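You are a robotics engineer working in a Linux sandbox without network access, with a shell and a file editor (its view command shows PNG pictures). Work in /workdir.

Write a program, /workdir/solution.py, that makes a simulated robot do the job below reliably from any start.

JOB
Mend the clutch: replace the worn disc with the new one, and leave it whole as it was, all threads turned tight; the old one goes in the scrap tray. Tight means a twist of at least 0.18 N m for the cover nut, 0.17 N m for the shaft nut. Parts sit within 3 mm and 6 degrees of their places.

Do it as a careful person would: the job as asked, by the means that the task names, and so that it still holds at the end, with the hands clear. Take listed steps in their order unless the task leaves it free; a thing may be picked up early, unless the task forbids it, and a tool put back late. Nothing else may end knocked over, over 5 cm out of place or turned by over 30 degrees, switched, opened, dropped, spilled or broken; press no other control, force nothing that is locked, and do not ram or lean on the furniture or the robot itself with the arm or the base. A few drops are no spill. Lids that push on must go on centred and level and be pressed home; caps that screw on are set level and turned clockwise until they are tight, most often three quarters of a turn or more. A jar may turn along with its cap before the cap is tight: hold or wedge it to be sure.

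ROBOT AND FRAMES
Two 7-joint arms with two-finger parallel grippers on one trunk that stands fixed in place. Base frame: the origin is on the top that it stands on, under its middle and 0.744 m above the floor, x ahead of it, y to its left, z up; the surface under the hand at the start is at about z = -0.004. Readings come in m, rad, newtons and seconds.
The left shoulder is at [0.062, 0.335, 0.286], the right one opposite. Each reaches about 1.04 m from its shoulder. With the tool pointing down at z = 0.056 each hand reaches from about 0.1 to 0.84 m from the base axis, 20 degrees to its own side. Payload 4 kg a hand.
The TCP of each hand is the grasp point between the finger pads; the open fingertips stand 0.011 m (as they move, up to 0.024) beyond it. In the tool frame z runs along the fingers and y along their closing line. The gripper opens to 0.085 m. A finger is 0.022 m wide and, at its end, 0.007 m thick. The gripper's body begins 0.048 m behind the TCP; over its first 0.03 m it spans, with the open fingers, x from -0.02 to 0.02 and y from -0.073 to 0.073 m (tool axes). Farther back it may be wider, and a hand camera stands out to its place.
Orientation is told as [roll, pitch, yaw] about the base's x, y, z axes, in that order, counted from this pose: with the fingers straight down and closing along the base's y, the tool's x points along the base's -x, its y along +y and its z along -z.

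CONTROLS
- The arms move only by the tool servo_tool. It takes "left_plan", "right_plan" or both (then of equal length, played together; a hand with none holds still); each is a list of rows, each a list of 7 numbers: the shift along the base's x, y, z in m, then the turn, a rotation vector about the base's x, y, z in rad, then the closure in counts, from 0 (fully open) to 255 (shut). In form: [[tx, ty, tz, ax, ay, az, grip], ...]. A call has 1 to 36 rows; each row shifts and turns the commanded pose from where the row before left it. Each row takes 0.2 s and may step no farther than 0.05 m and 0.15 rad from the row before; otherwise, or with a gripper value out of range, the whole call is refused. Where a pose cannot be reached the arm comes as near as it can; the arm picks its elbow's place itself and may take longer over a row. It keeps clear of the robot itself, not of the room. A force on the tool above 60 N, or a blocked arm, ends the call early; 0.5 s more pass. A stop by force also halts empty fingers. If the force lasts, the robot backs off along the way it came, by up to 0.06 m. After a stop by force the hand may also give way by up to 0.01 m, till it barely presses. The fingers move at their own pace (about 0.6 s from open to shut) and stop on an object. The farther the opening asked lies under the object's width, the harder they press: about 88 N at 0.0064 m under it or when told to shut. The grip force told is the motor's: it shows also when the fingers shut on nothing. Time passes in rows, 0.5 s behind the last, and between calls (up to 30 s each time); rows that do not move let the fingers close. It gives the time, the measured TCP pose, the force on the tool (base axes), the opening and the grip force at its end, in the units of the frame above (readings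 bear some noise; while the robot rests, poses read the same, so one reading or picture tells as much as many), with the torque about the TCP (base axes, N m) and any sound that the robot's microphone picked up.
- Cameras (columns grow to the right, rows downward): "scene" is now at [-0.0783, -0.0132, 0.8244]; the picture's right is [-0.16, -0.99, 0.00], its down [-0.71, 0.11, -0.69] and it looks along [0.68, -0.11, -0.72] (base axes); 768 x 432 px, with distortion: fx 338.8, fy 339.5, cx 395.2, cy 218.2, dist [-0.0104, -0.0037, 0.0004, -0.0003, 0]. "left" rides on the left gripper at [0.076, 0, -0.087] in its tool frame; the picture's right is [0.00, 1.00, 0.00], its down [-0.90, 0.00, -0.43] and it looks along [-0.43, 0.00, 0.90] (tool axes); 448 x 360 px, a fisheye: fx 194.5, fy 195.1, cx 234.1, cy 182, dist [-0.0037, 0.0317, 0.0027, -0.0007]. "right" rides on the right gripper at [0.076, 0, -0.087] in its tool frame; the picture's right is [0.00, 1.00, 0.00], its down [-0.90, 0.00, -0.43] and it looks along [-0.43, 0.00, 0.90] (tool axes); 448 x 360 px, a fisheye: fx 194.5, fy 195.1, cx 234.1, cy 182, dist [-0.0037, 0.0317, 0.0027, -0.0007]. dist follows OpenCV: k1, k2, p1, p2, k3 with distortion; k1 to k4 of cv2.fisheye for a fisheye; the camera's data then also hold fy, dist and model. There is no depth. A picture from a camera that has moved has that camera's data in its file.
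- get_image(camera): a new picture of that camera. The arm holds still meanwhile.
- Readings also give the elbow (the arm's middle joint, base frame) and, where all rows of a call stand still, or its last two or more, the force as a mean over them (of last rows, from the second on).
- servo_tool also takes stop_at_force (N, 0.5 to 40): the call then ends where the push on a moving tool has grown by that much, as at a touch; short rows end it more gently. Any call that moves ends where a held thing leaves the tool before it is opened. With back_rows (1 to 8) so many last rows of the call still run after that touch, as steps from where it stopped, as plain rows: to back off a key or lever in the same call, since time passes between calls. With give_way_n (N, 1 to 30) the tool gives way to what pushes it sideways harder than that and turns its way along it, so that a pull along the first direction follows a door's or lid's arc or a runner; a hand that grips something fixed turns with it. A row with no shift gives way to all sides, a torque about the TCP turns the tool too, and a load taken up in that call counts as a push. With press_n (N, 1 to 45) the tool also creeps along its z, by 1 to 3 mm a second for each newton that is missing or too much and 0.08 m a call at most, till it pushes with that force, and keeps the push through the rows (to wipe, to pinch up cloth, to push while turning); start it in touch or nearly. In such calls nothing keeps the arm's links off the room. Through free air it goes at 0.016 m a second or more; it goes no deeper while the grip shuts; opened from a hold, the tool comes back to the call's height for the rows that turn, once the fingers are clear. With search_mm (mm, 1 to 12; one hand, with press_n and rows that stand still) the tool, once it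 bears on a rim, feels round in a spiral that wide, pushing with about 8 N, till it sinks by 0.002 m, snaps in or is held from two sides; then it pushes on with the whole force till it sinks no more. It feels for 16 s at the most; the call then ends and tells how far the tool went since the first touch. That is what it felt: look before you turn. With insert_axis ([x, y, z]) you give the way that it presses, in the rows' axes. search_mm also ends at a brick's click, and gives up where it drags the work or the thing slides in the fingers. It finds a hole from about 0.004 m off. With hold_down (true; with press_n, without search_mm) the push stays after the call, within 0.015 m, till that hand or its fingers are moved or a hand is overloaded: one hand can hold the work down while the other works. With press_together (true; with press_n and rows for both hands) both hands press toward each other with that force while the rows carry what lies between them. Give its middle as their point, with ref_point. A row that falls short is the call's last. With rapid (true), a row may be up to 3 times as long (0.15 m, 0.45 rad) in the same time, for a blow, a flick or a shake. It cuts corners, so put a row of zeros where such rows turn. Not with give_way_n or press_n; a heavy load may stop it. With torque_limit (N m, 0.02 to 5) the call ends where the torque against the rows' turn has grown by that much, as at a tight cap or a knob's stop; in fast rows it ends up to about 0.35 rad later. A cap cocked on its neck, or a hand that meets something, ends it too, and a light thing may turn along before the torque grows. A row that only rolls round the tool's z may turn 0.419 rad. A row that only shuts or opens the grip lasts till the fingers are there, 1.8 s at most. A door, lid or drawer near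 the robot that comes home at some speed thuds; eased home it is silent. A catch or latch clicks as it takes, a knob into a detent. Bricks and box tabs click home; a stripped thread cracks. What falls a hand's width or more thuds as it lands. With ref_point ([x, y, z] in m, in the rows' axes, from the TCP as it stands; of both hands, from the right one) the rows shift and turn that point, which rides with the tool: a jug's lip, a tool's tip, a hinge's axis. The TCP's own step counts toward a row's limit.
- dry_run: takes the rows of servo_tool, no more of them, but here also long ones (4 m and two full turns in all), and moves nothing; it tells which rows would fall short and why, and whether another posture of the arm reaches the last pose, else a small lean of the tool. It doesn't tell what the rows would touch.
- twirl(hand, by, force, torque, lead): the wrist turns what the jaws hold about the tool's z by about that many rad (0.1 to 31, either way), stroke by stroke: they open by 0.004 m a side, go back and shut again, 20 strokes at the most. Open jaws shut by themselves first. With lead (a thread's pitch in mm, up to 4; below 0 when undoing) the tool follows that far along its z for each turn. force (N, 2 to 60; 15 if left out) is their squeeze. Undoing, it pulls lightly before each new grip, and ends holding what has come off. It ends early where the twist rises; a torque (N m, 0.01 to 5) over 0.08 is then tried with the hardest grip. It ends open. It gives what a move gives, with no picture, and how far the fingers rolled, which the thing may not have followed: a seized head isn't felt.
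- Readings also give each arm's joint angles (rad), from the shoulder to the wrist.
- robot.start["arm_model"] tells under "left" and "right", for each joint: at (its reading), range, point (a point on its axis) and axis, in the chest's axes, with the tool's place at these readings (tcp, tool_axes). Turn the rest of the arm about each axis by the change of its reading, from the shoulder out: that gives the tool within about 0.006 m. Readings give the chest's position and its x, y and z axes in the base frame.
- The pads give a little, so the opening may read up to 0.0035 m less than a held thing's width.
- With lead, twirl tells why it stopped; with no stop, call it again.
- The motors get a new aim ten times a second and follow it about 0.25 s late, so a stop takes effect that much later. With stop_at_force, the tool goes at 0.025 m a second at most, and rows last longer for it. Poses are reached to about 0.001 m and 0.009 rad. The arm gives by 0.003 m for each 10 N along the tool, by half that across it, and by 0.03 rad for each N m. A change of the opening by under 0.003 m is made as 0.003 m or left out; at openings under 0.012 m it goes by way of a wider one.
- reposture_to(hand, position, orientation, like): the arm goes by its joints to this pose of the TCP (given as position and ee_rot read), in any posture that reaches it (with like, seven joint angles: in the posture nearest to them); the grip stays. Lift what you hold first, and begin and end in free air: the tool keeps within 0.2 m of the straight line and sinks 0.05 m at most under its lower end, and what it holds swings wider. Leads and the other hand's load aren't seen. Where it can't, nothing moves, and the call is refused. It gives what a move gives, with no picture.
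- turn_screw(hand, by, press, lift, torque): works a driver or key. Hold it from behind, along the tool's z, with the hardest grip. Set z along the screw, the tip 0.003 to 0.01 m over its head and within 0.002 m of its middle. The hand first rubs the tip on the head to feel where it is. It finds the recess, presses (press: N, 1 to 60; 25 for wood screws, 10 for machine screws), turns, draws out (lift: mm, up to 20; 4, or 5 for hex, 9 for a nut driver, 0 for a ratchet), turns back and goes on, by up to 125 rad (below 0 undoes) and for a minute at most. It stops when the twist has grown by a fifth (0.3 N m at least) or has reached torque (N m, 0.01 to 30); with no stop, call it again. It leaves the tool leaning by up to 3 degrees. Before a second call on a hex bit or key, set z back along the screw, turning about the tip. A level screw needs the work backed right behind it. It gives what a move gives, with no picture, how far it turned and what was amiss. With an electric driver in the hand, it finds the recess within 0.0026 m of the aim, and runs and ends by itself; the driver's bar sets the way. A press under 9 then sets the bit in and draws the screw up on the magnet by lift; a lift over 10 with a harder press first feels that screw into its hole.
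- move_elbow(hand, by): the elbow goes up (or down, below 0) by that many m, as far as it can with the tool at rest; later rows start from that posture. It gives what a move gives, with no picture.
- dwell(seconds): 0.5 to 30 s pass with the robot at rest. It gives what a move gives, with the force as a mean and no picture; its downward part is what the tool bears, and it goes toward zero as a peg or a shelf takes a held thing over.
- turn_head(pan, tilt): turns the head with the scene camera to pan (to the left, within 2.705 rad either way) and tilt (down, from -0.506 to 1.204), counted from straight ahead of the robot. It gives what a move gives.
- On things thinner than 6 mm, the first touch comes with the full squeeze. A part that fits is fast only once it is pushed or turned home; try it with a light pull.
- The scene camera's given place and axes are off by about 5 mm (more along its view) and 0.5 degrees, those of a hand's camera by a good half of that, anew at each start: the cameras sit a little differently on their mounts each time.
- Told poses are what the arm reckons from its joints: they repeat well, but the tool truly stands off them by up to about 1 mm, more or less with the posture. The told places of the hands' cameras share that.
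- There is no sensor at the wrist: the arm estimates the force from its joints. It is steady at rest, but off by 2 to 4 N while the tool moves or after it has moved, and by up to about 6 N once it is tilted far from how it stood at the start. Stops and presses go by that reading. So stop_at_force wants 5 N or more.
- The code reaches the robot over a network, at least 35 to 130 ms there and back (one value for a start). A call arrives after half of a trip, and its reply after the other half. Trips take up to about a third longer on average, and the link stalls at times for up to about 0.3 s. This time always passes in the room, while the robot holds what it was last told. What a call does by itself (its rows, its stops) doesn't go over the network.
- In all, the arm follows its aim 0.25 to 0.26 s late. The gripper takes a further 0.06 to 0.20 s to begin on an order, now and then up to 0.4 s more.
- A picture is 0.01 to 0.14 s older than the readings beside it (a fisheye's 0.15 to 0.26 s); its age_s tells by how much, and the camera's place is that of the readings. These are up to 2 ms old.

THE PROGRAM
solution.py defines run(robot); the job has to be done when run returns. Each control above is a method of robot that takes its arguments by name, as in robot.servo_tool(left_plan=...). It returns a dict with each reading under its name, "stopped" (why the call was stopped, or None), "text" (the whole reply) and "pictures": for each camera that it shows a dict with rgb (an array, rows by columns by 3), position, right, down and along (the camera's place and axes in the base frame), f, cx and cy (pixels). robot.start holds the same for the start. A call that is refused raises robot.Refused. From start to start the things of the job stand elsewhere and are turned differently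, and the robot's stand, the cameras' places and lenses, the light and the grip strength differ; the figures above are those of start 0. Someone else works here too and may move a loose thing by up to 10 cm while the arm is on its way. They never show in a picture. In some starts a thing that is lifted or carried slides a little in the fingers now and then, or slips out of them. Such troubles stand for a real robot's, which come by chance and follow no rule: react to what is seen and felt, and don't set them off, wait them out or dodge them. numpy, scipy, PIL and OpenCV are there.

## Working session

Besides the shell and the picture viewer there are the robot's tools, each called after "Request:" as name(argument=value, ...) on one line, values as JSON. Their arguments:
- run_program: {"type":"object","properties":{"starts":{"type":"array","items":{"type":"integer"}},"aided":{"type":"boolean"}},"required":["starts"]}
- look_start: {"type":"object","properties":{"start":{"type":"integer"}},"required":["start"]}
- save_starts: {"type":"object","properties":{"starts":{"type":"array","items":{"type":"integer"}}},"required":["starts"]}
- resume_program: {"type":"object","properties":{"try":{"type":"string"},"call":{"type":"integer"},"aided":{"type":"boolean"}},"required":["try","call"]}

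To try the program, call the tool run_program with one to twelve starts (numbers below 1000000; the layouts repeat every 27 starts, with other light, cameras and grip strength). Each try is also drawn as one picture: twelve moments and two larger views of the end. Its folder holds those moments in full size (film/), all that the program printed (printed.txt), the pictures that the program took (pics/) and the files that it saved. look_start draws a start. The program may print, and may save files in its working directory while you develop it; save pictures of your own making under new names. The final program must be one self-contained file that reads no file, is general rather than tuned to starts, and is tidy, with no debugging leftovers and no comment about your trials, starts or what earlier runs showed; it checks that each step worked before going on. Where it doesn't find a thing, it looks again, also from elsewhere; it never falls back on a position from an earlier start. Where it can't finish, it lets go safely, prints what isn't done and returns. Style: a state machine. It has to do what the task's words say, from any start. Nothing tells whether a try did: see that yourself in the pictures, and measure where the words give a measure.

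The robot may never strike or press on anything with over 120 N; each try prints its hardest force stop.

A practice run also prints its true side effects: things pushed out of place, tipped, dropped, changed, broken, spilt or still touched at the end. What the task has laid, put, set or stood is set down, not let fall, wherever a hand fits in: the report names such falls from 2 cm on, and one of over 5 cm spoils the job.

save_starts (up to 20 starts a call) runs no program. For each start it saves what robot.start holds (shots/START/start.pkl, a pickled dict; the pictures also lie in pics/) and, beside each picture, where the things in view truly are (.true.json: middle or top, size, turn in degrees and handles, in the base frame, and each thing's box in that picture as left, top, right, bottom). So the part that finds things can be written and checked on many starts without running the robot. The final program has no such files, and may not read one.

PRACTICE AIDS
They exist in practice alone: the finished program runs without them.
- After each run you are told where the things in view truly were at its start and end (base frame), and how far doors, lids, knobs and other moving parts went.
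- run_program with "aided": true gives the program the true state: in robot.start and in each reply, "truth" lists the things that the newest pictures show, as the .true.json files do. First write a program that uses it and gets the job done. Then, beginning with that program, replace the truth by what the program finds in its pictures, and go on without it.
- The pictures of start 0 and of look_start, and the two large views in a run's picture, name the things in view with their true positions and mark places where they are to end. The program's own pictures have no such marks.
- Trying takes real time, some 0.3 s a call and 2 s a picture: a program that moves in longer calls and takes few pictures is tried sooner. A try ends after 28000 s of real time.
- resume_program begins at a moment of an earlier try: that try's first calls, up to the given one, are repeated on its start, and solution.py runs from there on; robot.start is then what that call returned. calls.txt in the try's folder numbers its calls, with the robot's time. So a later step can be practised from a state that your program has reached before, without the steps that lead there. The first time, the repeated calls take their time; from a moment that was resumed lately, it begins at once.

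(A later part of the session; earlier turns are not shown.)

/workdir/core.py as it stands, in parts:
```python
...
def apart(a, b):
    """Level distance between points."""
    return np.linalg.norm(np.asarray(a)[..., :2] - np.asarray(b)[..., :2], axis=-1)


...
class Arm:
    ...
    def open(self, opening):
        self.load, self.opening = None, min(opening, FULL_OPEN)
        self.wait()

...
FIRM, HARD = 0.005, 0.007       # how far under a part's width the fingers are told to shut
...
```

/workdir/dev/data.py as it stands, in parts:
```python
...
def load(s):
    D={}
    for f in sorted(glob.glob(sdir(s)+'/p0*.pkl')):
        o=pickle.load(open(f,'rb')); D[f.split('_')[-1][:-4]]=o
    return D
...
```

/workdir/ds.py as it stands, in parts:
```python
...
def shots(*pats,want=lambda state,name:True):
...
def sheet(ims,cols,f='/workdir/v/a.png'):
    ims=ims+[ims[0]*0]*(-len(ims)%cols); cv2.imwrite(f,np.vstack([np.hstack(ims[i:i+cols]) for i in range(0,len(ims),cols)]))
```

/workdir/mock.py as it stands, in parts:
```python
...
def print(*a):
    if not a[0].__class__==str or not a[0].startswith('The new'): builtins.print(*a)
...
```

```bash
cd /workdir && sed -n 381,713p src/f_job.py
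```

```text
            height = max(self.over_clutch(arm.pose, self.part)[2], arm.pose[2])
        arm.line(arm.drawn_in(changed(arm.pose, min(0.03, height - arm.pose[2]))), step=0.02)
        arm.line(arm.drawn_in(changed(arm.pose, height - arm.pose[2])), step=0.02)

    def feel_height(self, expected):
        """The height of what is under the finger tips, by touch."""
        arm = self.worker
        tips = finger_tip(arm.reading("opening"))
        if not arm.creep(expected + tips - 0.008):
            raise Trouble("nothing is felt where it should be")
        height = arm.tcp[2] - tips
        arm.line(changed(arm.pose, 0.004))
        return height

    def roll_range(self, pose):
        """How far the hand can roll both ways at a nut."""
        limits = []
        for end in (-ROLL, ROLL):
            rolls = np.linspace(pose[5], end, 15)
            poses = np.array([rolled(changed(pose, 0.01), roll) for roll in rolls])
            free = np.cumprod(self.room.clearance(self.worker, poses, POSTS) > 0).sum()
            limits.append(rolls[max(free - 1, 3)])
        return limits

    def comes_free(self):
        """Whether the gripped nut follows a light pull."""
        arm, start = self.worker, self.worker.tcp[2]
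        pull = max(start + 0.003 - arm.aim[2], 0.0025)
        arm.nudge(pull)
        if arm.tcp[2] - start > 0.0016:
            return True
        arm.nudge(-pull)
        return False

    def unscrew(self, nut, pose):
        """Turns the gripped nut until it comes free, and ends holding it."""
        arm = self.worker
        low, high = self.roll_range(pose)
        for _ in range(int(70 / (high - low)) + 1):
            turn = high - arm.pose[5]
            rise = nut.pitch * turn / (2 * np.pi)
            arm.roll(turn, rise)
            pose[2] += rise
            nut.place[2] += rise
            before = arm.tcp[2]
            if self.comes_free():
                nut.place[2] += arm.tcp[2] - before
                return
            arm.open(nut.width + 0.009)
            arm.roll(low - high)
            arm.line(rolled(pose, low))
            arm.grip(nut.width, HARD)
        raise Trouble("it does not come off")

    def stroke(self, nut, start, turn, squeeze):
        """Turns a nut clockwise once, the fingers slipping on it when it is tight. Returns the twist."""
        arm = self.worker
        if arm.opening < nut.width:
            arm.open(nut.width + 0.009)
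        if abs(start[5] - arm.pose[5]) > 0.1:
            arm.roll(start[5] - arm.pose[5])
        arm.line(start)
        arm.grip(nut.width, squeeze)
        arm.roll(-turn, -nut.pitch * turn / (2 * np.pi), step=0.41 if turn > 1 else 0.1)
        loaded = arm.reading("torque")[2]
        arm.open(nut.width + 0.009)
        return loaded - arm.reading("torque")[2]

    def sink_into_place(self, part, pose):
        """Lowers the held part to its seat, or a nut to its thread, feeling for the way where it catches."""
        arm = self.worker
        for attempt in range(6):
            arm.creep(pose[2] - 0.006)
            left = arm.pose[2] - pose[2]
            if left < part.slack:
                return
            if part.ears and left < 0.02 and attempt % 2 == 0:
                self.wiggle()
            else:
                arm.feel_for_hole()
        raise Trouble("it does not go into place")

    def wiggle(self):
        """Turns the cover to and fro under a light push, until its ears drop over the studs."""
        arm = self.worker
        start, middle = arm.tcp[2], arm.pose[5]
        arm.nudge(-0.003)
        for turn in (0.012, -0.012, 0.025, -0.025, 0.04, -0.04, 0.055, -0.055, 0.0):
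            arm.roll(middle + turn - arm.pose[5], step=0.008)
            if start - arm.tcp[2] > 0.0015:
                return

    def find_thread(self, nut, pose):
        """Turns a nut that rests on its stud, without letting go, until the thread holds it."""
        arm = self.worker
        low, high = self.roll_range(pose)
        for attempt in range(5):
            arm.nudge(0.001)
            arm.roll(high - arm.pose[5])
            arm.creep(pose[2])
            if attempt % 2:
                arm.feel_for_hole()
            arm.nudge(-0.0015)
            arm.roll(low - arm.pose[5], -nut.pitch * (high - low) / (2 * np.pi))
            if not self.comes_free():
                return
        raise Trouble("the thread does not take")

    # ---- Steps with a part in the fingers.

    def centre_on(self, part, pose):
        """Grips across and then along: this centres a loose part, and tells where a fixed one is."""
        arm, pose = self.arm, pose.copy()
        opening = arm.opening
        for roll in (-np.pi / 2, 0.0):
            arm.open(opening)
            arm.line(changed(pose, roll=roll))
            arm.grip(part.width, HARD)
            closing = arm.axes[:2, 1]
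            pose[:2] += closing * ((arm.tcp - pose[:3])[:2] @ closing)
        part.place[:2] = pose[:2]
        return pose

    def take_hold(self, part, arm, tilt):
        """Notes how the gripped part sits in the fingers."""
        self.grasp, arm.load, part.state = (arm, tilt), part.width, "held"
        self.offset = arm.axes.T @ (part.place - arm.tcp)
        self.marked = self.seen_in_hand(self.look(arm))
        if tilt:
            self.offset = self.marked * [1, 0, 1]

    def seen_in_hand(self, view):
        arm = self.arm
        return arm.axes.T @ (view.fit_circles(arm.tcp + arm.axes @ self.offset, self.part.circles, 0.008) - arm.tcp)

    def set_down(self, pose, slack):
        """Lowers the held part until it stands, lets go and draws back.

        An early touch means that something lies there, or, if it comes as early elsewhere,
        that the part has slid down in the fingers.
        """
        part, arm = self.part, self.arm
        arm.line(changed(pose, 0.028), step=0.012)
        if not arm.creep(pose[2] - 0.012, force=6):
            raise Trouble("nothing is felt under it")
        early = arm.pose[2] - pose[2]
        if early > slack and not any(abs(early - before) < 0.002 for before in self.early):
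            self.early.append(early)
            raise Trouble("it touches down too early")
        part.place = self.on_bench(arm.tcp + arm.axes @ self.offset)
        arm.open(part.width + 0.014)
        part.state = "loose"
        self.withdraw()

    # ---- Looking.

    def look(self, arm):
        view = arm.look()
        view.name_colours(self.green[arm.side])
        return view

    def tour(self, arm, stops):
        """Pictures from above the clutter at stops, which are mirrored for the right arm."""
        views = []
        for x, y in stops:
            self.fly(arm, arm.drawn_in(arm.facing([x, y * np.sign(arm.shoulder[1]), 0.38], 0.55)))
            views.append(arm.look())
        self.fly(arm, self.rest_pose(arm))
        return views

    def find(self, part, views, reaches):
        """The place of a loose part in views, near where it was."""
        for reach in reaches:
            half = reach + part.radius + 0.02
            place, score = match_rings(views, part.rings, part.place, half, half, 0.002, reach)
            if score > 0.68:
                return views[-1].fit_circles(place, part.circles, 0.005)
        part.state = "lost"
        raise Trouble("it is not where it was")

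    def look_for(self, rings, around):
        """The place of a pattern near around, looked for from several sides."""
        views = []
        for offset in ((0, 0, 0), (0, 0.15, 0), (0, -0.15, 0), (-0.15, 0, 0), (0.12, 0, 0)):
            arm = self.arm if self.arm.load else self.use(min(self.arms, key=lambda a: apart(a.shoulder, around)))
            if not arm.load:
                arm.open(FULL_OPEN)
            self.travel(arm, arm.viewpoint(around + offset))
            views.append(self.look(arm))
            place, score = match_rings(views, rings, around, 0.45, 0.45, 0.003)
            if score > 0.75 and len(views) > 1:
                return place
        raise Trouble("it is nowhere to be seen")

    # ---- Planning.

    def on_bench(self, point):
        return np.array([point[0], point[1], self.axis[2]])

    def columns(self, but=None, clutch=True):
        """The tall things that are not in the map."""
        x, y, z = self.axis
        columns = POSTS + [(x, y, 0.03, z + 0.145 * self.size), (x, y, 0.095, z + 0.077 * self.size)] * clutch
        for part in self.parts:
            place = part.place if part.state == "loose" else part.spot
            if part is not but and part.height > 0.03 and place is not None:
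                columns.append((*place[:2], part.width / 2, z + part.height))
        return columns

    def best_pose(self, part, grasp, places, as_now=False):
        """For each place, the roomiest pose in which grasp holds the part there, and its cost.

        With as_now, the hand keeps its heading if it can.
        """
        arm, tilt = grasp
        places = np.asarray(places)
        poses = part.grasp(places[..., None, :], arm.azimuth(places)[..., None] + SWINGS * (tilt != 0), tilt)
        poses[..., 5] = np.clip(SWINGS, -1.3, 2.2) * (tilt == 0)
        trials = [poses] + [arm.drawn_in(changed(poses, rise)) for rise in (HOVER, 0.12, 0.18)]
        trials += [changed(poses, roll=-np.pi / 2)] * (tilt == 0)
        on_bench = bool(np.all(places[..., 2] < self.axis[2] + 0.02))
        room = self.room.clearance(arm, np.stack(trials), self.columns(but=part, clutch=on_bench)).min(0)
        if part.ears and on_bench:
            ear = (part.ears - 0.008) * unit(poses[..., 3] + poses[..., 5] + np.pi / 2)
            free = np.minimum(*(self.room.free_radius(places[..., None, :] + way * ear) for way in (-1, 1)))
            room = np.minimum(room, 2 * free - 0.03)
        cost = np.maximum(GOOD_CLEARANCE - room, 0) ** 2 / GOOD_CLEARANCE + 0.002 * (abs(SWINGS) + abs(tilt - part.tilt))
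        for pose in self.blocked:
            cost = cost + 0.012 * ((apart(poses, pose) < 0.02) & (abs(poses - pose)[..., 3:] @ [1, 3, 1] < 0.6))
        if as_now:
            cost = cost + 0.05 * abs(poses - arm.pose)[..., 3:].sum(-1)
        best = cost.argmin(-1)[..., None]
        return np.take_along_axis(poses, best[..., None], -2)[..., 0, :], np.take_along_axis(cost, best, -1)[..., 0]

    def free_spots(self, part):
        """Places on the bare bench with room for the part and for fingers around it."""
        spots = level_grid(self.axis, 0.6, 0.7, 0.02).reshape(-1, 3)
        spots = spots[self.room.free_radius(spots) > max(part.radius + 0.012, 0.045)]
        others = [(self.axis, 0.098 * self.size), (self.tray, 0.71 * self.tray_side)]
        for other in self.parts:
            place = other.place if other.state == "loose" else other.spot
            if other is not part and place is not None:
                others.append((place, other.extent))
        for place, extent in others:
            spots = spots[apart(spots, place) > extent + part.extent + (0.012 if part.ears else 0.026)]
        return spots

    def spot_costs(self, part, grasp, spots):
        arm, tilt = grasp
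        costs = np.full(len(spots), np.inf)
        near = apart(spots, arm.shoulder) < REACH[1] - 0.012 + WRIST_TO_TCP * abs(np.sin(tilt))
        costs[near] = self.best_pose(part, grasp, spots[near])[1] if near.any() else []
        for pose in self.blocked:
            costs += 0.1 * (apart(spots, pose) < part.extent + 0.05)
        cramped = np.maximum(0.065 - self.room.free_radius(spots), 0)
        return costs + 0.01 * apart(spots, self.axis) + 0.5 * cramped

    def parking_spot(self, part, grasp):
        spots = self.free_spots(part)
        shared = apart(spots, self.other(grasp[0]).shoulder) < 0.95      # kept free for handing over
        costs = self.spot_costs(part, grasp, spots) + 0.01 * shared
        if min(costs, default=np.inf) > TOO_COSTLY:
            raise Trouble("there is no room to put it down")
        return spots[costs.argmin()]

    def grasp_costs(self, part, place):
        return np.array([self.best_pose(part, grasp, place)[1] for grasp in self.grasps])

    def only(self, grasp):
        return np.array([0.0 if other == grasp else np.inf for other in self.grasps])

    def route(self, part, starts, wanted):
        """How to get a part fitted or scrapped, given the cost of having it in each grasp.

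        Returns the cost, the grasp, and the spot where it is to be put down for another grasp, if it is.
        """
        ends = self.grasp_costs(part, self.tray) if wanted == "scrapped" else self.only((self.worker, part.tilt))
        onward, spots = ends, self.free_spots(part)
        toll = RELAY * (1 if part.tilt else 3)
        if (starts + ends).min() > toll and len(spots):
            there = np.array([self.spot_costs(part, grasp, spots) for grasp in self.grasps])
            for _ in range(2):
                by_spot = there + (there + onward[:, None]).min(0) + toll
                onward = np.minimum(ends, by_spot.min(1))
        best = (starts + onward).argmin()
        spot = None if onward[best] == ends[best] else spots[by_spot[best].argmin()]
        return starts[best] + onward[best], self.grasps[best], spot

    # ---- Travelling.

    def other(self, arm):
        return self.arms[1 - self.arms.index(arm)]

    def use(self, arm):
        """Makes way for an arm."""
        if self.arm is not arm:
            self.rest(self.other(arm))
        self.arm = arm
        return arm

    @staticmethod
    def rest_pose(arm):
        return arm.facing(arm.shoulder * [1, 1, 0] + 0.42 * unit(1.2 * np.sign(arm.shoulder[1])) + 0.42 * UP, 0.3)

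    def rest(self, arm):
        if apart(arm.pose, self.rest_pose(arm)) > 0.02:
            self.travel(arm, self.rest_pose(arm))

    @staticmethod
    def fly(arm, goal):
        """Moves above all clutter."""
        for leg in arm.legs(goal, max(arm.pose[2], goal[2])):
            arm.follow(leg)

    def travel(self, arm, goal):
        """Goes to a pose by the lowest way that keeps clear of things."""
        load = None
        if arm.load:
            load = (self.part.extent, self.part.grasp(np.zeros(3), 0.0, self.grasp[1])[2])
        lowest, columns, ways = max(arm.pose[2], goal[2]), self.columns(but=self.part), []
        for height in np.arange(lowest, max(lowest, 0.42) + 0.001, 0.025):
            legs = arm.legs(goal, height)
            room = self.room.clearance(arm, np.vstack(legs + [goal[None]]), columns, load)
            ways.append(((np.maximum(GOOD_CLEARANCE - room, 0) ** 2).sum() + 0.004 * height, room.min(), legs))
        _, room, legs = min(ways, key=lambda way: way[0])
        if room < -0.5:
            raise Trouble("there is no way for the arm")
        for leg in legs:
            arm.follow(leg)


def run(robot):
    Job(robot).run()
```

```bash
cd /workdir && cat src/b_vision.py src/c_room.py
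```

```text
# ---------------------------------------------------------------------------------- pictures

BENCH_GRID = level_grid([0.5, 0.0, 0.0], 0.5, 0.8, 0.01)


class View:
    """One picture with its camera, and its colours told relative to the bench's green."""

    def __init__(self, picture):
        self.lens = picture
        self.mount(np.eye(3), np.zeros(6))
        rgb = picture["rgb"].astype(np.float32)
        self.sharp = np.log(cv2.GaussianBlur(rgb, (0, 0), 0.6) + 12)
        red, green, blue = np.moveaxis(np.log(cv2.GaussianBlur(rgb, (0, 0), 1.2) + 2), -1, 0)
        self.tone = np.dstack([red - green, blue - green, (red + green + blue) / 3])
        self.seen = np.ones(rgb.shape[:2], np.uint8)
        self.masks = {}

    def mount(self, tool, error):
        """Places the camera where it is told to be, but for a shift and a turn in the tool's axes."""
        told = np.array([self.lens["right"], self.lens["down"], self.lens["along"]], float)
        self.tool = tool
        self.origin = self.lens["position"] + tool @ error[:3]
        self.axes = told @ Rotation.from_rotvec(tool @ error[3:]).as_matrix().T

    def project(self, points):
        x, y, z = np.moveaxis((points - self.origin) @ self.axes.T, -1, 0)
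        lens, k = self.lens, self.lens["dist"]
        if lens["model"] == "fisheye":
            r = np.maximum(np.hypot(x, y), 1e-9)
            angle = np.minimum(np.arctan2(r, z), 1.6)
            gain = angle * np.polyval([*k[::-1], 1], angle ** 2) / r
        else:
            z = np.maximum(z, 0.5 * np.hypot(x, y) + 1e-9)
            gain = np.polyval([k[4], k[1], k[0], 1], (x * x + y * y) / (z * z)) / z
        return np.stack([lens["cx"] + lens["f"] * x * gain, lens["cy"] + lens["fy"] * y * gain], -1)

    def sample(self, image, points):
        """The image's values where the points appear; zero outside of it."""
        pixels = self.project(points).astype(np.float32).reshape(-1, points.shape[-2], 2)
        values = cv2.remap(image, pixels, None, cv2.INTER_LINEAR)
        return values.reshape(points.shape[:-1] + image.shape[2:])

    def hide_fingers(self, tcp, opening):
        """Leaves out what the camera's own gripper covers."""
        for side in (-1, 1):
            outline = [(opening / 2, finger_tip(opening)), (opening / 2 + 0.011, finger_tip(opening)),
                       (opening / 2 + 0.022, -0.015), (0.07, -0.055), (0.0, -0.055)]
            corners = [(x, side * y, z) for x in (-0.014, 0.016) for y, z in outline]
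            pixels = self.project(tcp + np.array(corners) @ self.tool.T).astype(np.int32)
            cv2.fillConvexPoly(self.seen, cv2.convexHull(pixels), 0)

    def name_colours(self, green):
        """Sorts the pixels by colour, given the tone that the bench has in this camera."""
        a, b, light = np.moveaxis(self.tone - green, -1, 0)
        lit = (self.tone[..., 2] > 2.6) & (self.seen > 0)
        bench = (a + b < 0.08) & (a + b > -0.3) & (abs(a - b) < 0.14) & (light > -1.5) & (light < 1.0)
        strength, hue = np.hypot(a - 0.09, b - 0.1), np.degrees(np.arctan2(b - 0.1, a - 0.09))
        masks = {"bench": bench,
                 "surely bench": bench & (cv2.GaussianBlur((a + b - 0.035) * bench, (0, 0), 3) < 0),
                 "red": (strength > 0.3) & (hue > -32) & (hue < 35),
                 "amber": (strength > 0.2) & (hue > -105) & (hue < -32) & ~bench,
                 "blue": (strength > 0.22) & (hue > 70) & (hue < 170),
                 "grey": (strength < 0.35) & ~bench}
        self.masks = {name: (mask & lit).astype(np.float32) for name, mask in masks.items()}

    def bare_bench(self, tape):
        """The pixels that show the bench or the tape on it."""
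        taped = np.zeros_like(self.seen)
        for point, pixel in zip(tape, self.project(tape).round().astype(int).tolist()):
            cv2.circle(taped, pixel, int(0.012 * self.lens["f"] / np.linalg.norm(point - self.origin)) + 4, 1, -1)
        taped &= cv2.dilate(self.masks["amber"], np.ones((5, 5))) > 0
        return taped | (self.masks["surely bench"] > 0)

    def edge_strength(self, centres, circles):
        """How well circles (radius, height) around each centre lie on edges of the picture."""
        outward = unit(np.linspace(0, 2 * np.pi, 36, endpoint=False))
        pixel = np.linalg.norm(centres.reshape(-1, 3)[0] - self.origin) / self.lens["f"]
        total = 0.0
        for radius, height in circles:
            inner, outer = (self.sample(self.sharp, centres[..., None, :] + height * UP + r * outward)
                            for r in (radius - 0.8 * pixel, radius + 0.8 * pixel))
            step = np.linalg.norm(outer - inner, axis=-1)
            total = total + (step / (step + 0.5)).mean(-1)
        return total / len(circles)

    def fit_circles(self, guess, circles, reach):
        """The centre within reach of guess, and as high, where the circles fit best."""
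        for half, step in ((reach, 0.0008), (0.001, 0.0001)):
            centres = level_grid(guess, half, half, step).reshape(-1, 3)
            guess = centres[self.edge_strength(centres, circles).argmax()]
        return guess


def bench_tone(views):
    """The tone of the bench in one camera: the greenest of the colours that cover much of it."""
    tones = np.concatenate([view.sample(view.tone, BENCH_GRID).reshape(-1, 3) for view in views])
    tones = tones[tones[:, 2] > 3.4]
    counts, edges, _ = np.histogram2d(*tones[:, :2].T, bins=60, range=[(-0.6, 0.3)] * 2)
    counts = ndimage.gaussian_filter(counts, 1)
    peaks = np.argwhere((counts == ndimage.maximum_filter(counts, 5)) & (counts > 0.2 * counts.max()))
    tone = edges[peaks[peaks.sum(1).argmin()]] + (edges[1] - edges[0]) / 2
    for _ in range(3):
        green = np.median(tones[apart(tones, tone) < 0.04], axis=0)
        tone = green[:2]
    return green


def match_rings(views, rings, centre, half_x, half_y, step, reach=np.inf):
    """Where on a level rectangle a pattern shows best in the two best views: (place, score).

    The pattern is a list of rings (colour, weight, inner radius, outer radius, height).
    """
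    grid = level_grid(centre, half_x, half_y, step)
    scores = np.zeros((len(views),) + grid.shape[:2], np.float32)
    for colour, weight, inner, outer, height in rings:
        radii = apart(level_grid(np.zeros(3), outer, outer, step), np.zeros(3))
        kernel = ((radii >= inner) & (radii <= outer)).astype(np.float32)
        for score, view in zip(scores, views):
            shown = view.sample(view.masks[colour], grid + height * UP)
            score += weight * cv2.filter2D(shown, -1, kernel / kernel.sum(), borderType=cv2.BORDER_CONSTANT)
    total = np.where(apart(grid, centre) < reach, np.sort(scores, axis=0)[-2:].mean(0), -1)
    return grid.reshape(-1, 3)[total.argmax()], float(total.max())


CLUTCH_RINGS = [("red", 0.7, 0.003, 0.012, 0.136), ("red", -1.0, 0.022, 0.04, 0.136),
                ("grey", 0.3, 0.03, 0.055, 0.06), ("amber", -0.5, 0.0, 0.045, 0.1),
                ("bench", -0.5, 0.0, 0.05, 0.06), ("bench", 0.3, 0.11, 0.14, 0.0)]
SHAFT_NUT_FACE, COVER_NUT_FACE = [(0.0153, 0.0), (0.0042, 0.0)], [(0.0124, 0.0), (0.003, 0.0)]
TRAY_RINGS = [("red", 1.0, 0.0, 0.066, 0.01), ("red", -1.0, 0.105, 0.125, 0.01)]


def fit_tray(view, guess, sides):
    """The middle and side of the red square near guess. What is hidden counts neither way."""
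    evidence, step = view.masks["red"] - view.masks["bench"], 0.002
    square = level_grid(np.zeros(3), 0.21, 0.21, step)
    best = (0.0, guess, sides[0])
    for yaw in np.radians(np.arange(0, 90, 5)):
        grid = square @ Rotation.from_rotvec(yaw * UP).as_matrix() + guess
        shown = view.sample(evidence, grid + 0.014 * UP)
        for side in sides:
            cells = int(side / step) | 1
            sums = cv2.boxFilter(shown, -1, (cells, cells), normalize=False, borderType=cv2.BORDER_CONSTANT)
            if sums.max() > best[0]:
                best = (sums.max(), grid.reshape(-1, 3)[sums.argmax()], side)
    area, middle, side = best
    return (middle, side) if area * step ** 2 > 0.12 * side ** 2 else (None, None)


def lies_in_tray(view, disc):
    """Whether there is red and no bench all around a disc."""
    around = disc.place + 0.01 * UP + (disc.radius + 0.009) * unit(np.radians(np.arange(0, 360, 5)))
    return view.sample(view.masks["red"], around).mean() > 0.4 and view.sample(view.masks["bench"], around).mean() < 0.1


def find_studs(views, axis):
    """The two cover nuts' tops, as first guesses, from views of the clutch around the shaft nut's top."""
    spokes = np.arange(0.88, 1.08, 0.01)[:, None, None] * unit(np.radians(np.arange(0, 180, 1.0)))
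    sizes = np.linalg.norm(spokes, axis=-1, keepdims=True)
    pairs = axis + sizes * (COVER_NUT_TOP - NUT_TOP) * UP + STUD_RADIUS * np.stack([spokes, -spokes])
    score = sum(view.edge_strength(pairs, COVER_NUT_FACE) for view in views).sum(0)
    return pairs.reshape(2, -1, 3)[:, score.argmax()]


def adjust(views, points, faces, reach):
    """Fits points (tops of round faces) and the camera's error to views from one hand's camera.

    Returns the points, the error, and by how many pixels the middling sighting is still off.
    """
    pixels = np.array([[view.project(view.fit_circles(point, face, reach)) for point, face in zip(points, faces)]
                       for view in views])

    def misfit(unknowns):
        for view in views:
            view.mount(view.tool, unknowns[:6])
        off = np.array([view.project(unknowns[6:].reshape(-1, 3)) for view in views]) - pixels
        return np.concatenate([off.ravel() / 0.4, unknowns[:3] / 0.004, unknowns[3:6] / 0.007])

    fit = least_squares(misfit, np.concatenate([np.zeros(6), np.ravel(points)]), loss="soft_l1", x_scale=0.001)
    return fit.x[6:].reshape(-1, 3), fit.x[:6], 0.4 * np.median(abs(misfit(fit.x)[:-6]))


def find_ears(view, place, cover):
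    """The level direction in which the ears of the cover at place point."""
    angles = np.radians(np.arange(0, 180, 1.0))
    radii = np.linspace(cover.skirt + 0.005, cover.ears - 0.003, 6)
    points = place + SKIRT * UP + np.concatenate([radii, -radii])[:, None] * unit(angles)[:, None]
    return angles[ndimage.gaussian_filter1d(view.sample(view.masks["grey"], points).mean(1), 4, mode="wrap").argmax()]


def find_ear_holes(view, place, angle, size):
    """The direction of the line through the holes in the cover's ears, which is near angle."""
    a, b = (view.fit_circles(place + SKIRT * UP + way * STUD_RADIUS * size * unit(angle), [(0.0038 * size, 0.0)], 0.006)
            for way in (-1, 1))
    return angle + np.arcsin(np.cross(unit(angle), b - a)[2] / apart(a, b))


# ---------------------------------------------------------------------------------- the bench

class Room:
    """What stands on the bench: all space through which no camera has seen the bench's green."""

    CELL = 0.01

    def __init__(self, views, known):
        """Known are the things (place, radius) that are kept track of by themselves."""
        self.floor = level_grid([0.5, 0.0, 0.0], 0.65, 0.95, self.CELL)
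        heights = np.arange(0.0, CLUTTER_TOP + 0.001, self.CELL)
        solid = np.ones((len(heights),) + self.floor.shape[:2], bool)
        tape = self.find_tape(views)
        for view in views:
            margin = cv2.distanceTransform(view.bare_bench(tape), cv2.DIST_L2, 3)
            for layer, height in zip(solid, heights):
                points = self.floor + height * UP
                distance = np.linalg.norm(points - view.origin, axis=-1)
                layer &= (view.sample(margin, points) - 1) * distance / view.lens["f"] < 0.002 + 0.006 * distance

        green = ndimage.binary_opening(~solid[0], iterations=2)
        bench = np.zeros(green.shape, np.uint8)
        cv2.fillConvexPoly(bench, cv2.convexHull(cv2.findNonZero(green.astype(np.uint8))), 1)
        bench = ndimage.binary_erosion(bench, iterations=2)
        clutter = np.all([apart(self.floor, place) > radius for place, radius in known], axis=0)
        footed = ndimage.binary_dilation(solid[:5].all(0) & bench & clutter, iterations=2)
        self.top = (solid * heights[:, None, None]).max(0) * (footed & clutter)
        layers = np.arange(0.0, CLUTTER_TOP + 0.15, self.CELL)[:, None, None]
        self.distance = ndimage.distance_transform_edt((layers > self.top) | (self.top == 0)) * self.CELL
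        self.bare = ndimage.distance_transform_edt(~solid[0] & bench) * self.CELL

    def find_tape(self, views):
        """The points of the lines that are taped on the bench: amber, long, and green on both sides."""
        amber, green = (sum(view.sample(view.masks[colour], self.floor) for view in views)
                        for colour in ("amber", "surely bench"))
        narrow = ndimage.binary_closing(green > 0.5, np.ones((5, 5))) & (amber > 1.2 + 1.5 * green)
        strips, _ = ndimage.label(narrow, np.ones((3, 3)))
        long = [max(side.stop - side.start for side in box) > 24 for box in ndimage.find_objects(strips)]
        return self.floor[np.array([False, *long])[strips]]

    def cells(self, points):
        return np.moveaxis((points - self.floor[0, 0]) / self.CELL, -1, 0)

    def gap(self, points):
        """The distance from each point to the nearest thing in the map."""
        x, y, z = self.cells(points)
        return ndimage.map_coordinates(self.distance, [z, x, y], order=1, mode="nearest")

    def clearance(self, arm, poses, columns, load=None):
        """The least gap between the arm at each pose and the map or the columns (x, y, radius, top).

        It is -1 where a pose is out of reach. The load is given by its radius and its depth under the TCP.
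        """
        centres, radii, reached = arm.balls(poses)
        if load:
            rim = np.vstack([share * load[0] * unit(np.arange(10) * np.pi / 5) for share in (0.4, 1)])
            centres = np.concatenate([centres, poses[..., None, :3] + rim - load[1] * UP], -2)
            radii = np.concatenate([radii, np.zeros(len(rim))])
        gap = self.gap(centres)
        for x, y, radius, top in columns:
            beside, above = apart(centres, (x, y)) - radius, centres[..., 2] - top
            gap = np.minimum(gap, np.where(np.minimum(beside, above) > 0, np.hypot(beside, above),
                                           np.maximum(beside, above)))
        return np.where(reached, (gap - radii).min(-1), -1.0)

    def free_radius(self, points):
        """How far the bench is bare around each point."""
        return ndimage.map_coordinates(self.bare, self.cells(points)[:2], order=1)
```

```bash
cd /workdir && cat dev/hook.py lg.sh ed.py; cat clr.py; cat ds.py
```

```text
# ======== development hook ========
import builtins as _b, pickle as _pk, time as _time, traceback as _tb
_log = open('log.txt', 'w'); _rec = []; _J = [None]; _T = {}
np.set_printoptions(suppress=True, linewidth=200)
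def _w(*a): _b.print(*a, file=_log, flush=True)
def print(*a): _w('!!', *a); _b.print(*a)
def _mm(v): return '[' + ' '.join('%.1f' % (1000 * x) for x in np.ravel(v)) + ']'
def _truth(name, near=None):
    ts = [t for t in _T.get('now', []) if t['name'] == name and 'centre' in t]
    if not ts: return ''
    t = min(ts, key=lambda t: apart(t['centre'], near)) if near is not None else ts[0]
    return 'T%s y%s t%s' % ('[%.0f %.0f %.0f]' % tuple(1000 * x for x in [*t['centre'][:2], t['foot_top_z'][0]]), int(t['yaw']), t.get('tilt'))
_NAMES = {'pulley': 'belt pulley', 'spacer': 'spacer collar', 'cover': 'clutch cover', 'spring': 'clutch spring'}
class _Robot:
    def __init__(s, r): s.r = r; s.start = r.start; s.Refused = r.Refused; s.n = 0; s.t = 0; s.pics = 0; s.tr = ''
    def __getattr__(s, name):
        def call(**k):
            s.n += 1
            try: o = getattr(s.r, name)(**k)
            except s.r.Refused as e: _w('#%d REFUSED' % s.n, name, e); raise
            if o.get('truth'): _T['now'] = o['truth']
            _rec.append((name, k, {a: ({c: {x: cv2.imencode('.png', y)[1] if x == 'rgb' else y for x, y in p.items()} for c, p in b.items()} if a == 'pictures' else b) for a, b in o.items()}))
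            J = _J[0]
            if name == 'get_image':
                s.pics += 1; _w('#%d pic %d %s' % (s.n, s.pics, k['camera'])); return o
            s.t = o['time_s']
            h = 'left' if 'left_plan' in k else 'right' if 'right_plan' in k else k.get('hand')
            if h:
                plan = np.array(k.get(h + '_plan', [[0] * 7])); opt = ' '.join('%s=%s' % (a[:6], b) for a, b in k.items() if 'plan' not in a and name == 'servo_tool')
                tr = _truth(_NAMES.get(J.part.name, J.part.name), o[h + '_position']) if J and J.part else ''
                ex = {a: b for a, b in o.items() if not a.startswith(('left', 'right', 'chest', 'head', 'stopped')) and a not in ('text', 'truth', 'pictures', 'time_s', 'stopped') and b}
                d = plan[:, :3].sum(0); d = _mm(d) if abs(d[:2]).max() > 5e-4 else 'z%.1f' % (1000 * d[2]) if abs(d[2]) > 1e-4 else ''
                _w(' '.join(('#%d %s %s %s %s> %s F%.0f,%.0f,%.0f Tz%.2f w%.1f g%.0f %s %s %s' % (s.n, h[0], d, 'r%.2f' % plan[:, 5].sum() if abs(plan[:, 5].sum()) > .004 else '', opt, _mm(o[h + '_position']), *o[h + '_force'], o[h + '_torque'][2], o[h + '_opening'] * 1000, o[h + '_finger_force'], tr if tr != s.tr else '', (o['stopped'] or '').replace(' (%s hand)' % h, '').replace('the force on the tool changed by as much as was asked', 'TOUCH').split('; the commanded')[0][:150], ex or '')).split())); s.tr = tr
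            return o
        return call
def _state(f):
    def g(self):
        _w('== %s %s t=%.0f call %d' % (f.__name__, self.part.name if self.part else '', self.robot.t, self.robot.n))
        r = f(self)
        if f.__name__ == 'survey': _w('  found', _mm(self.axis), _mm(self.new_disc.place), _mm(self.tray), self.tray_side)
        if f.__name__ == 'measure': _w('  size %.3f' % self.size, _mm(self.axis), _mm(self.worker.camera_error), [_mm(p.home[:2]) for p in self.cover_nuts])
        return r
    g.__name__ = f.__name__
    return g
for _n in 'survey measure take_off pick_up deliver park scrap fit retake tighten search recover finish give_up'.split() + list(globals().get('_MORE', [])):
    if hasattr(Job, _n): setattr(Job, _n, _state(getattr(Job, _n)))
def _show(owner, name, fmt):
    f = getattr(owner, name) if owner else globals()[name]
    def g(*a, **k):
        r = f(*a, **k); _w('  ..', name, fmt(r, a)); return r
    setattr(owner, name, g) if owner else globals().__setitem__(name, g)
_show(Job, 'seen_in_hand', lambda r, a: _mm(r) + ' offset ' + _mm(a[0].offset))
_show(Job, 'centre_on', lambda r, a: _mm(r[:3]) + ' from ' + _mm(a[2][:3]))
_show(Job, 'stroke', lambda r, a: '%.2f' % r)
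_show(Job, 'feel_height', lambda r, a: _mm([r - a[1]]))
_show(None, 'lies_in_tray', lambda r, a: r)
_show(Job, 'find', lambda r, a: _mm(r))
_show(Job, 'roll_range', lambda r, a: np.round(r, 1))
_show(Job, 'route', lambda r, a: (round(float(r[0]), 3), r[1][0].side, r[1][1], None if r[2] is None else _mm(r[2])))
_show(Job, 'parking_spot', lambda r, a: (a[1].name, _mm(r[:2])))
_show(None, 'match_rings', lambda r, a: _mm(r[0]) + ' %.2f' % r[1])
_show(None, 'adjust', lambda r, a: _mm(r[0]) + ' %.2f' % r[2])
_show(None, 'fit_tray', lambda r, a: r)
_show(None, 'find_ear_holes', lambda r, a: '%.2f deg off' % np.degrees(r - a[2]))
_run = run
def run(robot):
    r = _Robot(robot); _J[0] = J = Job(r)
    try: J.run()
    except Exception: _w(_tb.format_exc()); raise
    finally: _pk.dump((dict(robot.start, pictures=None), _rec), open('rec.pkl', 'wb'))
#!/bin/bash
# lg.sh run start [from-pattern] [n]: brief log, or the lines after a pattern
f=$(ls -d runs/*$1_start$2 | tail -1)/log.txt
if [ -z "$3" ]; then grep -E '^(==|!!|Trace|[A-Za-z]*Error|  File)' $f | grep -v '^== deliver' | sed 's/^== //; s/ t=/ /; s/ call / #/' | tr '\n' ';' | cut -c1-3500; echo
else grep -m${5:-1} -A${4:-30} -E "$3" $f | tail -n $((${4:-30}+1)) | sed "s/{'stopped.*//" | cut -c1-200; fi
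def sub(f,old,new,n=1):
    f='src/'+{'a':'a_head','b':'b_vision','c':'c_room','d':'d_arm','e':'e_parts','f':'f_job'}[f]+'.py' if len(f)==1 else f
    s=open(f).read(); assert s.count(old)>=1,(f,old); open(f,'w').write(s.replace(old,new) if n==0 else s.replace(old,new,n))
def between(f,a,b,new):
    f='src/'+{'a':'a_head','b':'b_vision','c':'c_room','d':'d_arm','e':'e_parts','f':'f_job'}[f]+'.py' if len(f)==1 else f
    s=open(f).read(); i=s.index(a); j=s.index(b,i) if b else len(s); open(f,'w').write(s[:i]+new+s[j:])
"""true clearance to leaflets at the ends of calls, with the real elbow"""
import pickle,glob,sys,re
exec(open('/workdir/core.py').read())
src=open('t5.py').read(); exec(src[src.index('def leaf'):src.index('DISC=')])
from scipy.spatial import cKDTree
for f in sorted(sum([glob.glob(f'runs/{a}*/rec.pkl') for a in sys.argv[1:]],[])):
    st,rec=pickle.load(open(f,'rb')); L={}
    states=[(int(m[2]),m[1]) for m in re.finditer(r'^== (.*) t=\d+ call (\d+)',open(f[:-7]+'log.txt').read(),re.M)]
    for n,k,o in rec:
        for t in o.get('truth',[]):
            if t['name']=='leaflet': L[tuple(t['centre'])]=t
    if not L: continue
    tree=cKDTree(np.vstack([leaf(t) for t in L.values()])); W={}; sw=(0,0)
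    for i,(n,k,o) in enumerate(rec):
        if n!='servo_tool': continue
        h='left' if 'left_plan' in k else 'right'; p=np.array(o[h+'_position']); A=Rotation.from_euler('xyz',o[h+'_ee_rot']).as_matrix()@DOWN
        e=np.array(o[h+'_elbow']); w=p-WRIST_TO_TCP*A[:,2]; s=SHOULDERS[h]
        c=np.vstack([[s+t*(e-s) for t in(.55,.7,.85,1)],[e+t*(w-e) for t in np.arange(1,8)/8],p+HAND_BALLS[:,:3]@A.T]); r=np.concatenate([[.048]*4,np.linspace(.047,.04,7),HAND_BALLS[:,3]])
        g=tree.query(c)[0]-r; S=[x for cc,x in states if cc<=i][-1]
        if g.min()<W.get(S,(9,))[0]: W[S]=(g.min(),i+1,g.argmin())
    print(f.split('/')[1],len(L),'leaflets;','; '.join('%s %.0f #%d b%d'%(S,1000*v[0],v[1],v[2]) for S,v in sorted(W.items(),key=lambda x:x[1])[:3]))
"""views with truth from recorded runs"""
import pickle,glob,re,sys
exec(open('/workdir/core.py').read())
NAMES={'pulley':'belt pulley','spacer':'spacer collar','cover':'clutch cover','spring':'clutch spring'}
def shots(*pats,want=lambda state,name:True):
    for f in sorted(sum([glob.glob(f'/workdir/runs/{a}/rec.pkl' if '_' in a else f'/workdir/runs/{a}_*/rec.pkl') for a in pats],[])):
        st,rec=pickle.load(open(f,'rb')); log=open(f[:-7]+'log.txt').read()
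        states=[(int(m[3]),m[1],m[2]) for m in re.finditer(r'^== (\w+) (.*) t=\d+ call (\d+)',log,re.M)]
        sizes=re.findall(r'size ([\d.]+) \[(.*?)\] \[(.*?)\]',log)
        if not sizes: continue
        size=float(sizes[-1][0]); axis,err=(np.array(x.split(),float)/1000 for x in sizes[-1][1:]); green={}; pend=[]; last=st; worker=None
        for i,(n,k,o) in enumerate(rec):
            if n!='get_image': last=o; continue
            c=k['camera']; _,S,name=[s for s in states if s[0]<=i][-1]
            if S=='measure': worker=c
            if S!='survey' and not want(S,name): continue
            p=dict(o['pictures'][c]); p['rgb']=cv2.imdecode(p['rgb'],1); v=View(p); v.cam=c
            if c!='scene':
                v.tcp=np.array(last[c+'_position']); v.opening=last[c+'_opening']; v.mount(Rotation.from_euler('xyz',last[c+'_ee_rot']).as_matrix()@DOWN,err if c==worker else np.zeros(6)); v.hide_fingers(v.tcp,v.opening)
            v.run=f.split('/')[-2]; v.call=i+1; v.state=S; v.name=name; v.size=size; v.axis=axis; v.truth=[t for t in o.get('truth',[]) if 'centre' in t]
            if S=='survey': pend.append(v); continue
            if not green:
                green={c:bench_tone([w for w in pend if w.cam==c]) for c in('scene','left','right')}
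                for w in pend:
                    if want('survey',''): w.name_colours(green[w.cam]); yield w
            v.green=green[c]; v.name_colours(green[c]); yield v
def true_of(v,name=None):
    ts=[t for t in v.truth if t['name']==NAMES.get(name or v.name,name or v.name)]
    return min(ts,key=lambda t:apart(t['centre'],v.tcp)) if ts else None
def crop(v,p,half,px=150,im=None):
    u=v.project(np.array(p,float)); h=half*v.lens['f']/np.linalg.norm(p-v.origin); k=px/2/h
    return cv2.warpAffine(v.lens['rgb'][...,::-1] if im is None else im,np.array([[k,0,px/2-k*u[0]],[0,k,px/2-k*u[1]]]),(px,px),flags=cv2.INTER_CUBIC)
def sheet(ims,cols,f='/workdir/v/a.png'):
    ims=ims+[ims[0]*0]*(-len(ims)%cols); cv2.imwrite(f,np.vstack([np.hstack(ims[i:i+cols]) for i in range(0,len(ims),cols)]))
```

```bash
cd /workdir
./lg.sh 017 43 '^== finish' 12; echo; ./lg.sh 017 48 '^== pick_up spacer' 32
```

```text
== finish worn disc t=1543 call 848
#849 l [-47.2 9.0 303.9] > [796.4 145.1 421.3] F0,0,1 Tz-0.17 w85.1 g0
#850 l [-582.3 581.1 -0.6] r1.71 > [714.4 504.1 419.9] F0,0,0 Tz-0.13 w85.1 g0
!! finish worn disc: the left arm could not go on
== recover worn disc t=1549 call 850
== measure worn disc t=1549 call 850
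#851 REFUSED servo_tool row 1 steps farther than a row can; nothing moved
!! measure worn disc: row 1 steps farther than a row can; nothing moved
== recover worn disc t=1549 call 851
== measure worn disc t=1549 call 851
#852 r > [213.9 -726.3 419.5] F1,0,-2 Tz0.18 w85.1 g0
#853 r [449.8 481.0 0.2] r1.35 > [663.8 -245.1 420.4] F2,2,-5 Tz-0.09 w85.1 g0
#854 r z-217.8 > [663.7 -245.6 201.8] F2,0,-4 Tz0.11 w85.1 g0

== pick_up spacer t=1356 call 872
  .. route (0.0, 'left', 0.3, None)
#873 l > [318.3 473.5 179.5] F0,1,-1 Tz-0.09 w85.1 g0 T[299 695 -1] y-124 t0
#874 l z74.9 > [318.4 473.3 254.5] F1,2,-1 Tz-0.03 w85.1 g0
#875 l [-67.2 240.5 0.0] r1.89 > [250.8 713.6 254.2] F2,0,-1 Tz0.08 w85.1 g0
#876 l z-173.0 > [251.2 713.5 81.5] F0,1,-1 Tz0.11 w85.1 g0
#877 l > [251.2 713.5 81.9] F0,1,-1 Tz0.09 w85.1 g0
#878 pic 46 left
  .. match_rings [248.9 703.4 -1.7] -0.15
  .. match_rings [240.9 687.4 -1.7] 0.96
  .. find [238.0 689.8 -1.7]
== pick_up spacer t=1365 call 878
  .. route (0.0, 'left', 0.3, None)
#879 l > [251.2 713.5 81.8] F0,1,-1 Tz0.10 w85.1 g0
#880 l [-14.9 -27.5 -0.1] > [236.2 686.3 81.8] F2,2,-1 Tz-0.01 w85.1 g0
#881 l > [236.5 686.3 81.4] F2,3,-2 Tz-0.01 w85.1 g0
#882 pic 47 left
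  .. match_rings [242.0 685.8 -1.7] 0.95
  .. find [237.8 687.0 -1.7]
#883 l > [236.4 686.3 81.3] F2,3,-2 Tz-0.02 w41.9 g0
#884 l [-0.2 -2.8 -41.9] > [236.3 683.6 39.2] F0,2,-2 Tz0.06 w41.9 g0
#885 l z-13.3 stop_a=7.0> [236.3 683.6 26.3] F0,1,0 Tz0.28 w41.9 g0
#886 l > [236.3 683.4 26.3] F-0,1,-0 Tz0.15 w18.7 g0
#887 l > [236.3 683.5 26.4] F-0,1,-0 Tz0.14 w18.7 g0
!! pick_up spacer: the fingers did not find it
== recover spacer t=1373 call 887
#888 l > [236.3 683.5 26.4] F-0,2,-0 Tz0.14 w38.0 g0
#889 l z30.3 > [236.2 684.2 56.9] F1,2,-2 Tz-0.01 w38.0 g0
#890 l z-0.3 > [235.8 683.2 57.0] F0,2,-1 Tz0.09 w38.0 g0
== pick_up spacer t=1376 call 890
  .. route (0.002, 'left', 0.3, None)
#891 l > [235.9 682.7 56.6] F1,2,-1 Tz0.10 w85.1 g0
#892 l z24.7 > [236.1 683.0 81.6] F0,1,-2 Tz-0.01 w85.1 g0
```

```bash
cd /workdir && ./lg.sh 017 48 '^== park spacer' 14; grep -n 'parking_spot' runs/017_start48/log.txt | head -12; ls runs/017_start48/pics | head -3; ls runs/017_start48/pics | wc -l
python3 - <<'E'
exec(open('ds.py').read())
ims=[]
for v in shots('017_start48',want=lambda s,n:s=='pick_up' and n=='spacer'):
    ims.append(v.lens['rgb'][...,::-1].copy()); print(v.call,[(t['name'],t['centre']) for t in v.truth if apart(t['centre'],v.tcp)<.2])
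    if len(ims)==2: break
sheet(ims,2)
E
python3 - <<'E'
import pickle
st,rec=pickle.load(open('/workdir/runs/017_start43/rec.pkl','rb'))
for i in (847,848,849):
    n,k,o=rec[i]; print(i+1,o['left_joint angles'],o['left_elbow'],o['left_ee_rot'],o['stopped']); 
print([l for l in o['text'].split('\n') if not l.startswith(('left','right','chest','head'))]); print(len(k['left_plan']))
E
```

```text
== park spacer t=284 call 168
#169 l z100.2 > [313.0 394.6 268.8] F1,1,-2 Tz0.00 w25.9 g39 T[313 399 241] y-94 t0
#170 l [-61.8 320.4 -0.4] r-0.45 > [251.7 715.2 268.5] F2,1,-1 Tz0.17 w25.9 g39 T[253 719 241] y-120 t0
#171 l z-186.9 > [251.5 714.9 80.6] F1,2,1 Tz0.13 w25.9 g38 T[253 718 53] y-120 t0
#172 l z-26.6 > [251.5 714.9 54.3] F2,2,-0 Tz0.21 w25.9 g38 T[253 718 27] y-120 t0
#173 l z-40.0 stop_a=6> [251.4 714.4 26.3] F1,1,0 Tz0.29 w25.9 g38 T[253 718 -1] y-120 t0 stopped in row 9: TOUCH
#174 l > [251.4 714.5 26.3] F2,2,-0 Tz0.27 w39.6 g0
#175 l z30.0 > [251.7 714.8 56.5] F1,2,-2 Tz-0.10 w39.6 g0
#176 l z-0.1 > [251.8 714.7 56.1] F1,2,-2 Tz-0.11 w39.6 g0
== take_off cover nut t=296 call 176
#177 l > [251.7 714.7 56.0] F1,2,-2 Tz-0.10 w34.7 g0 T[318 473 50] y-94 t0
#178 l z198.4 > [251.0 714.1 255.2] F0,1,-1 Tz-0.09 w34.7 g0
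#179 l [67.0 -241.8 -0.3] r-1.90 > [318.1 472.6 254.5] F0,2,-1 Tz0.11 w34.7 g0
#180 l z-75.0 > [317.7 473.2 179.5] F3,0,1 Tz0.08 w34.7 g0
#181 l z-81.6 > [317.6 472.5 97.5] F1,1,1 Tz0.18 w34.7 g0
88:  .. parking_spot ('cover', '[293.0 598.6]')
89:  .. parking_spot ('shaft nut', '[153.0 618.6]')
90:  .. parking_spot ('cover nut', '[193.0 678.6]')
91:  .. parking_spot ('cover nut', '[93.0 618.6]')
92:  .. parking_spot ('pulley', '[373.0 718.6]')
93:  .. parking_spot ('spacer', '[253.0 718.6]')
94:  .. parking_spot ('spring', '[193.0 738.6]')
617:  .. parking_spot ('spring', '[193.0 738.6]')
000_left.json
000_left.png
000_right.json
118
878 [('spacer collar', [0.299, 0.695, 0.005]), ('belt pulley', [0.373, 0.719, 0.007]), ('shaft nut', [0.153, 0.618, 0.006]), ('overlock cone', [0.233, 0.835, 0.046]), ('overlock cone', [0.143, 0.841, 0.046]), ('square mast', [0.346, 0.877, 0.105]), ('mast block', [0.346, 0.877, 0.012])]
882 [('spacer collar', [0.299, 0.695, 0.005]), ('belt pulley', [0.373, 0.719, 0.007]), ('shaft nut', [0.153, 0.618, 0.006]), ('overlock cone', [0.233, 0.835, 0.046]), ('overlock cone', [0.143, 0.841, 0.046])]Traceback (most recent call last):
  File "<stdin>", line 4, in <module>
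KeyError: 'left_joint angles'
```

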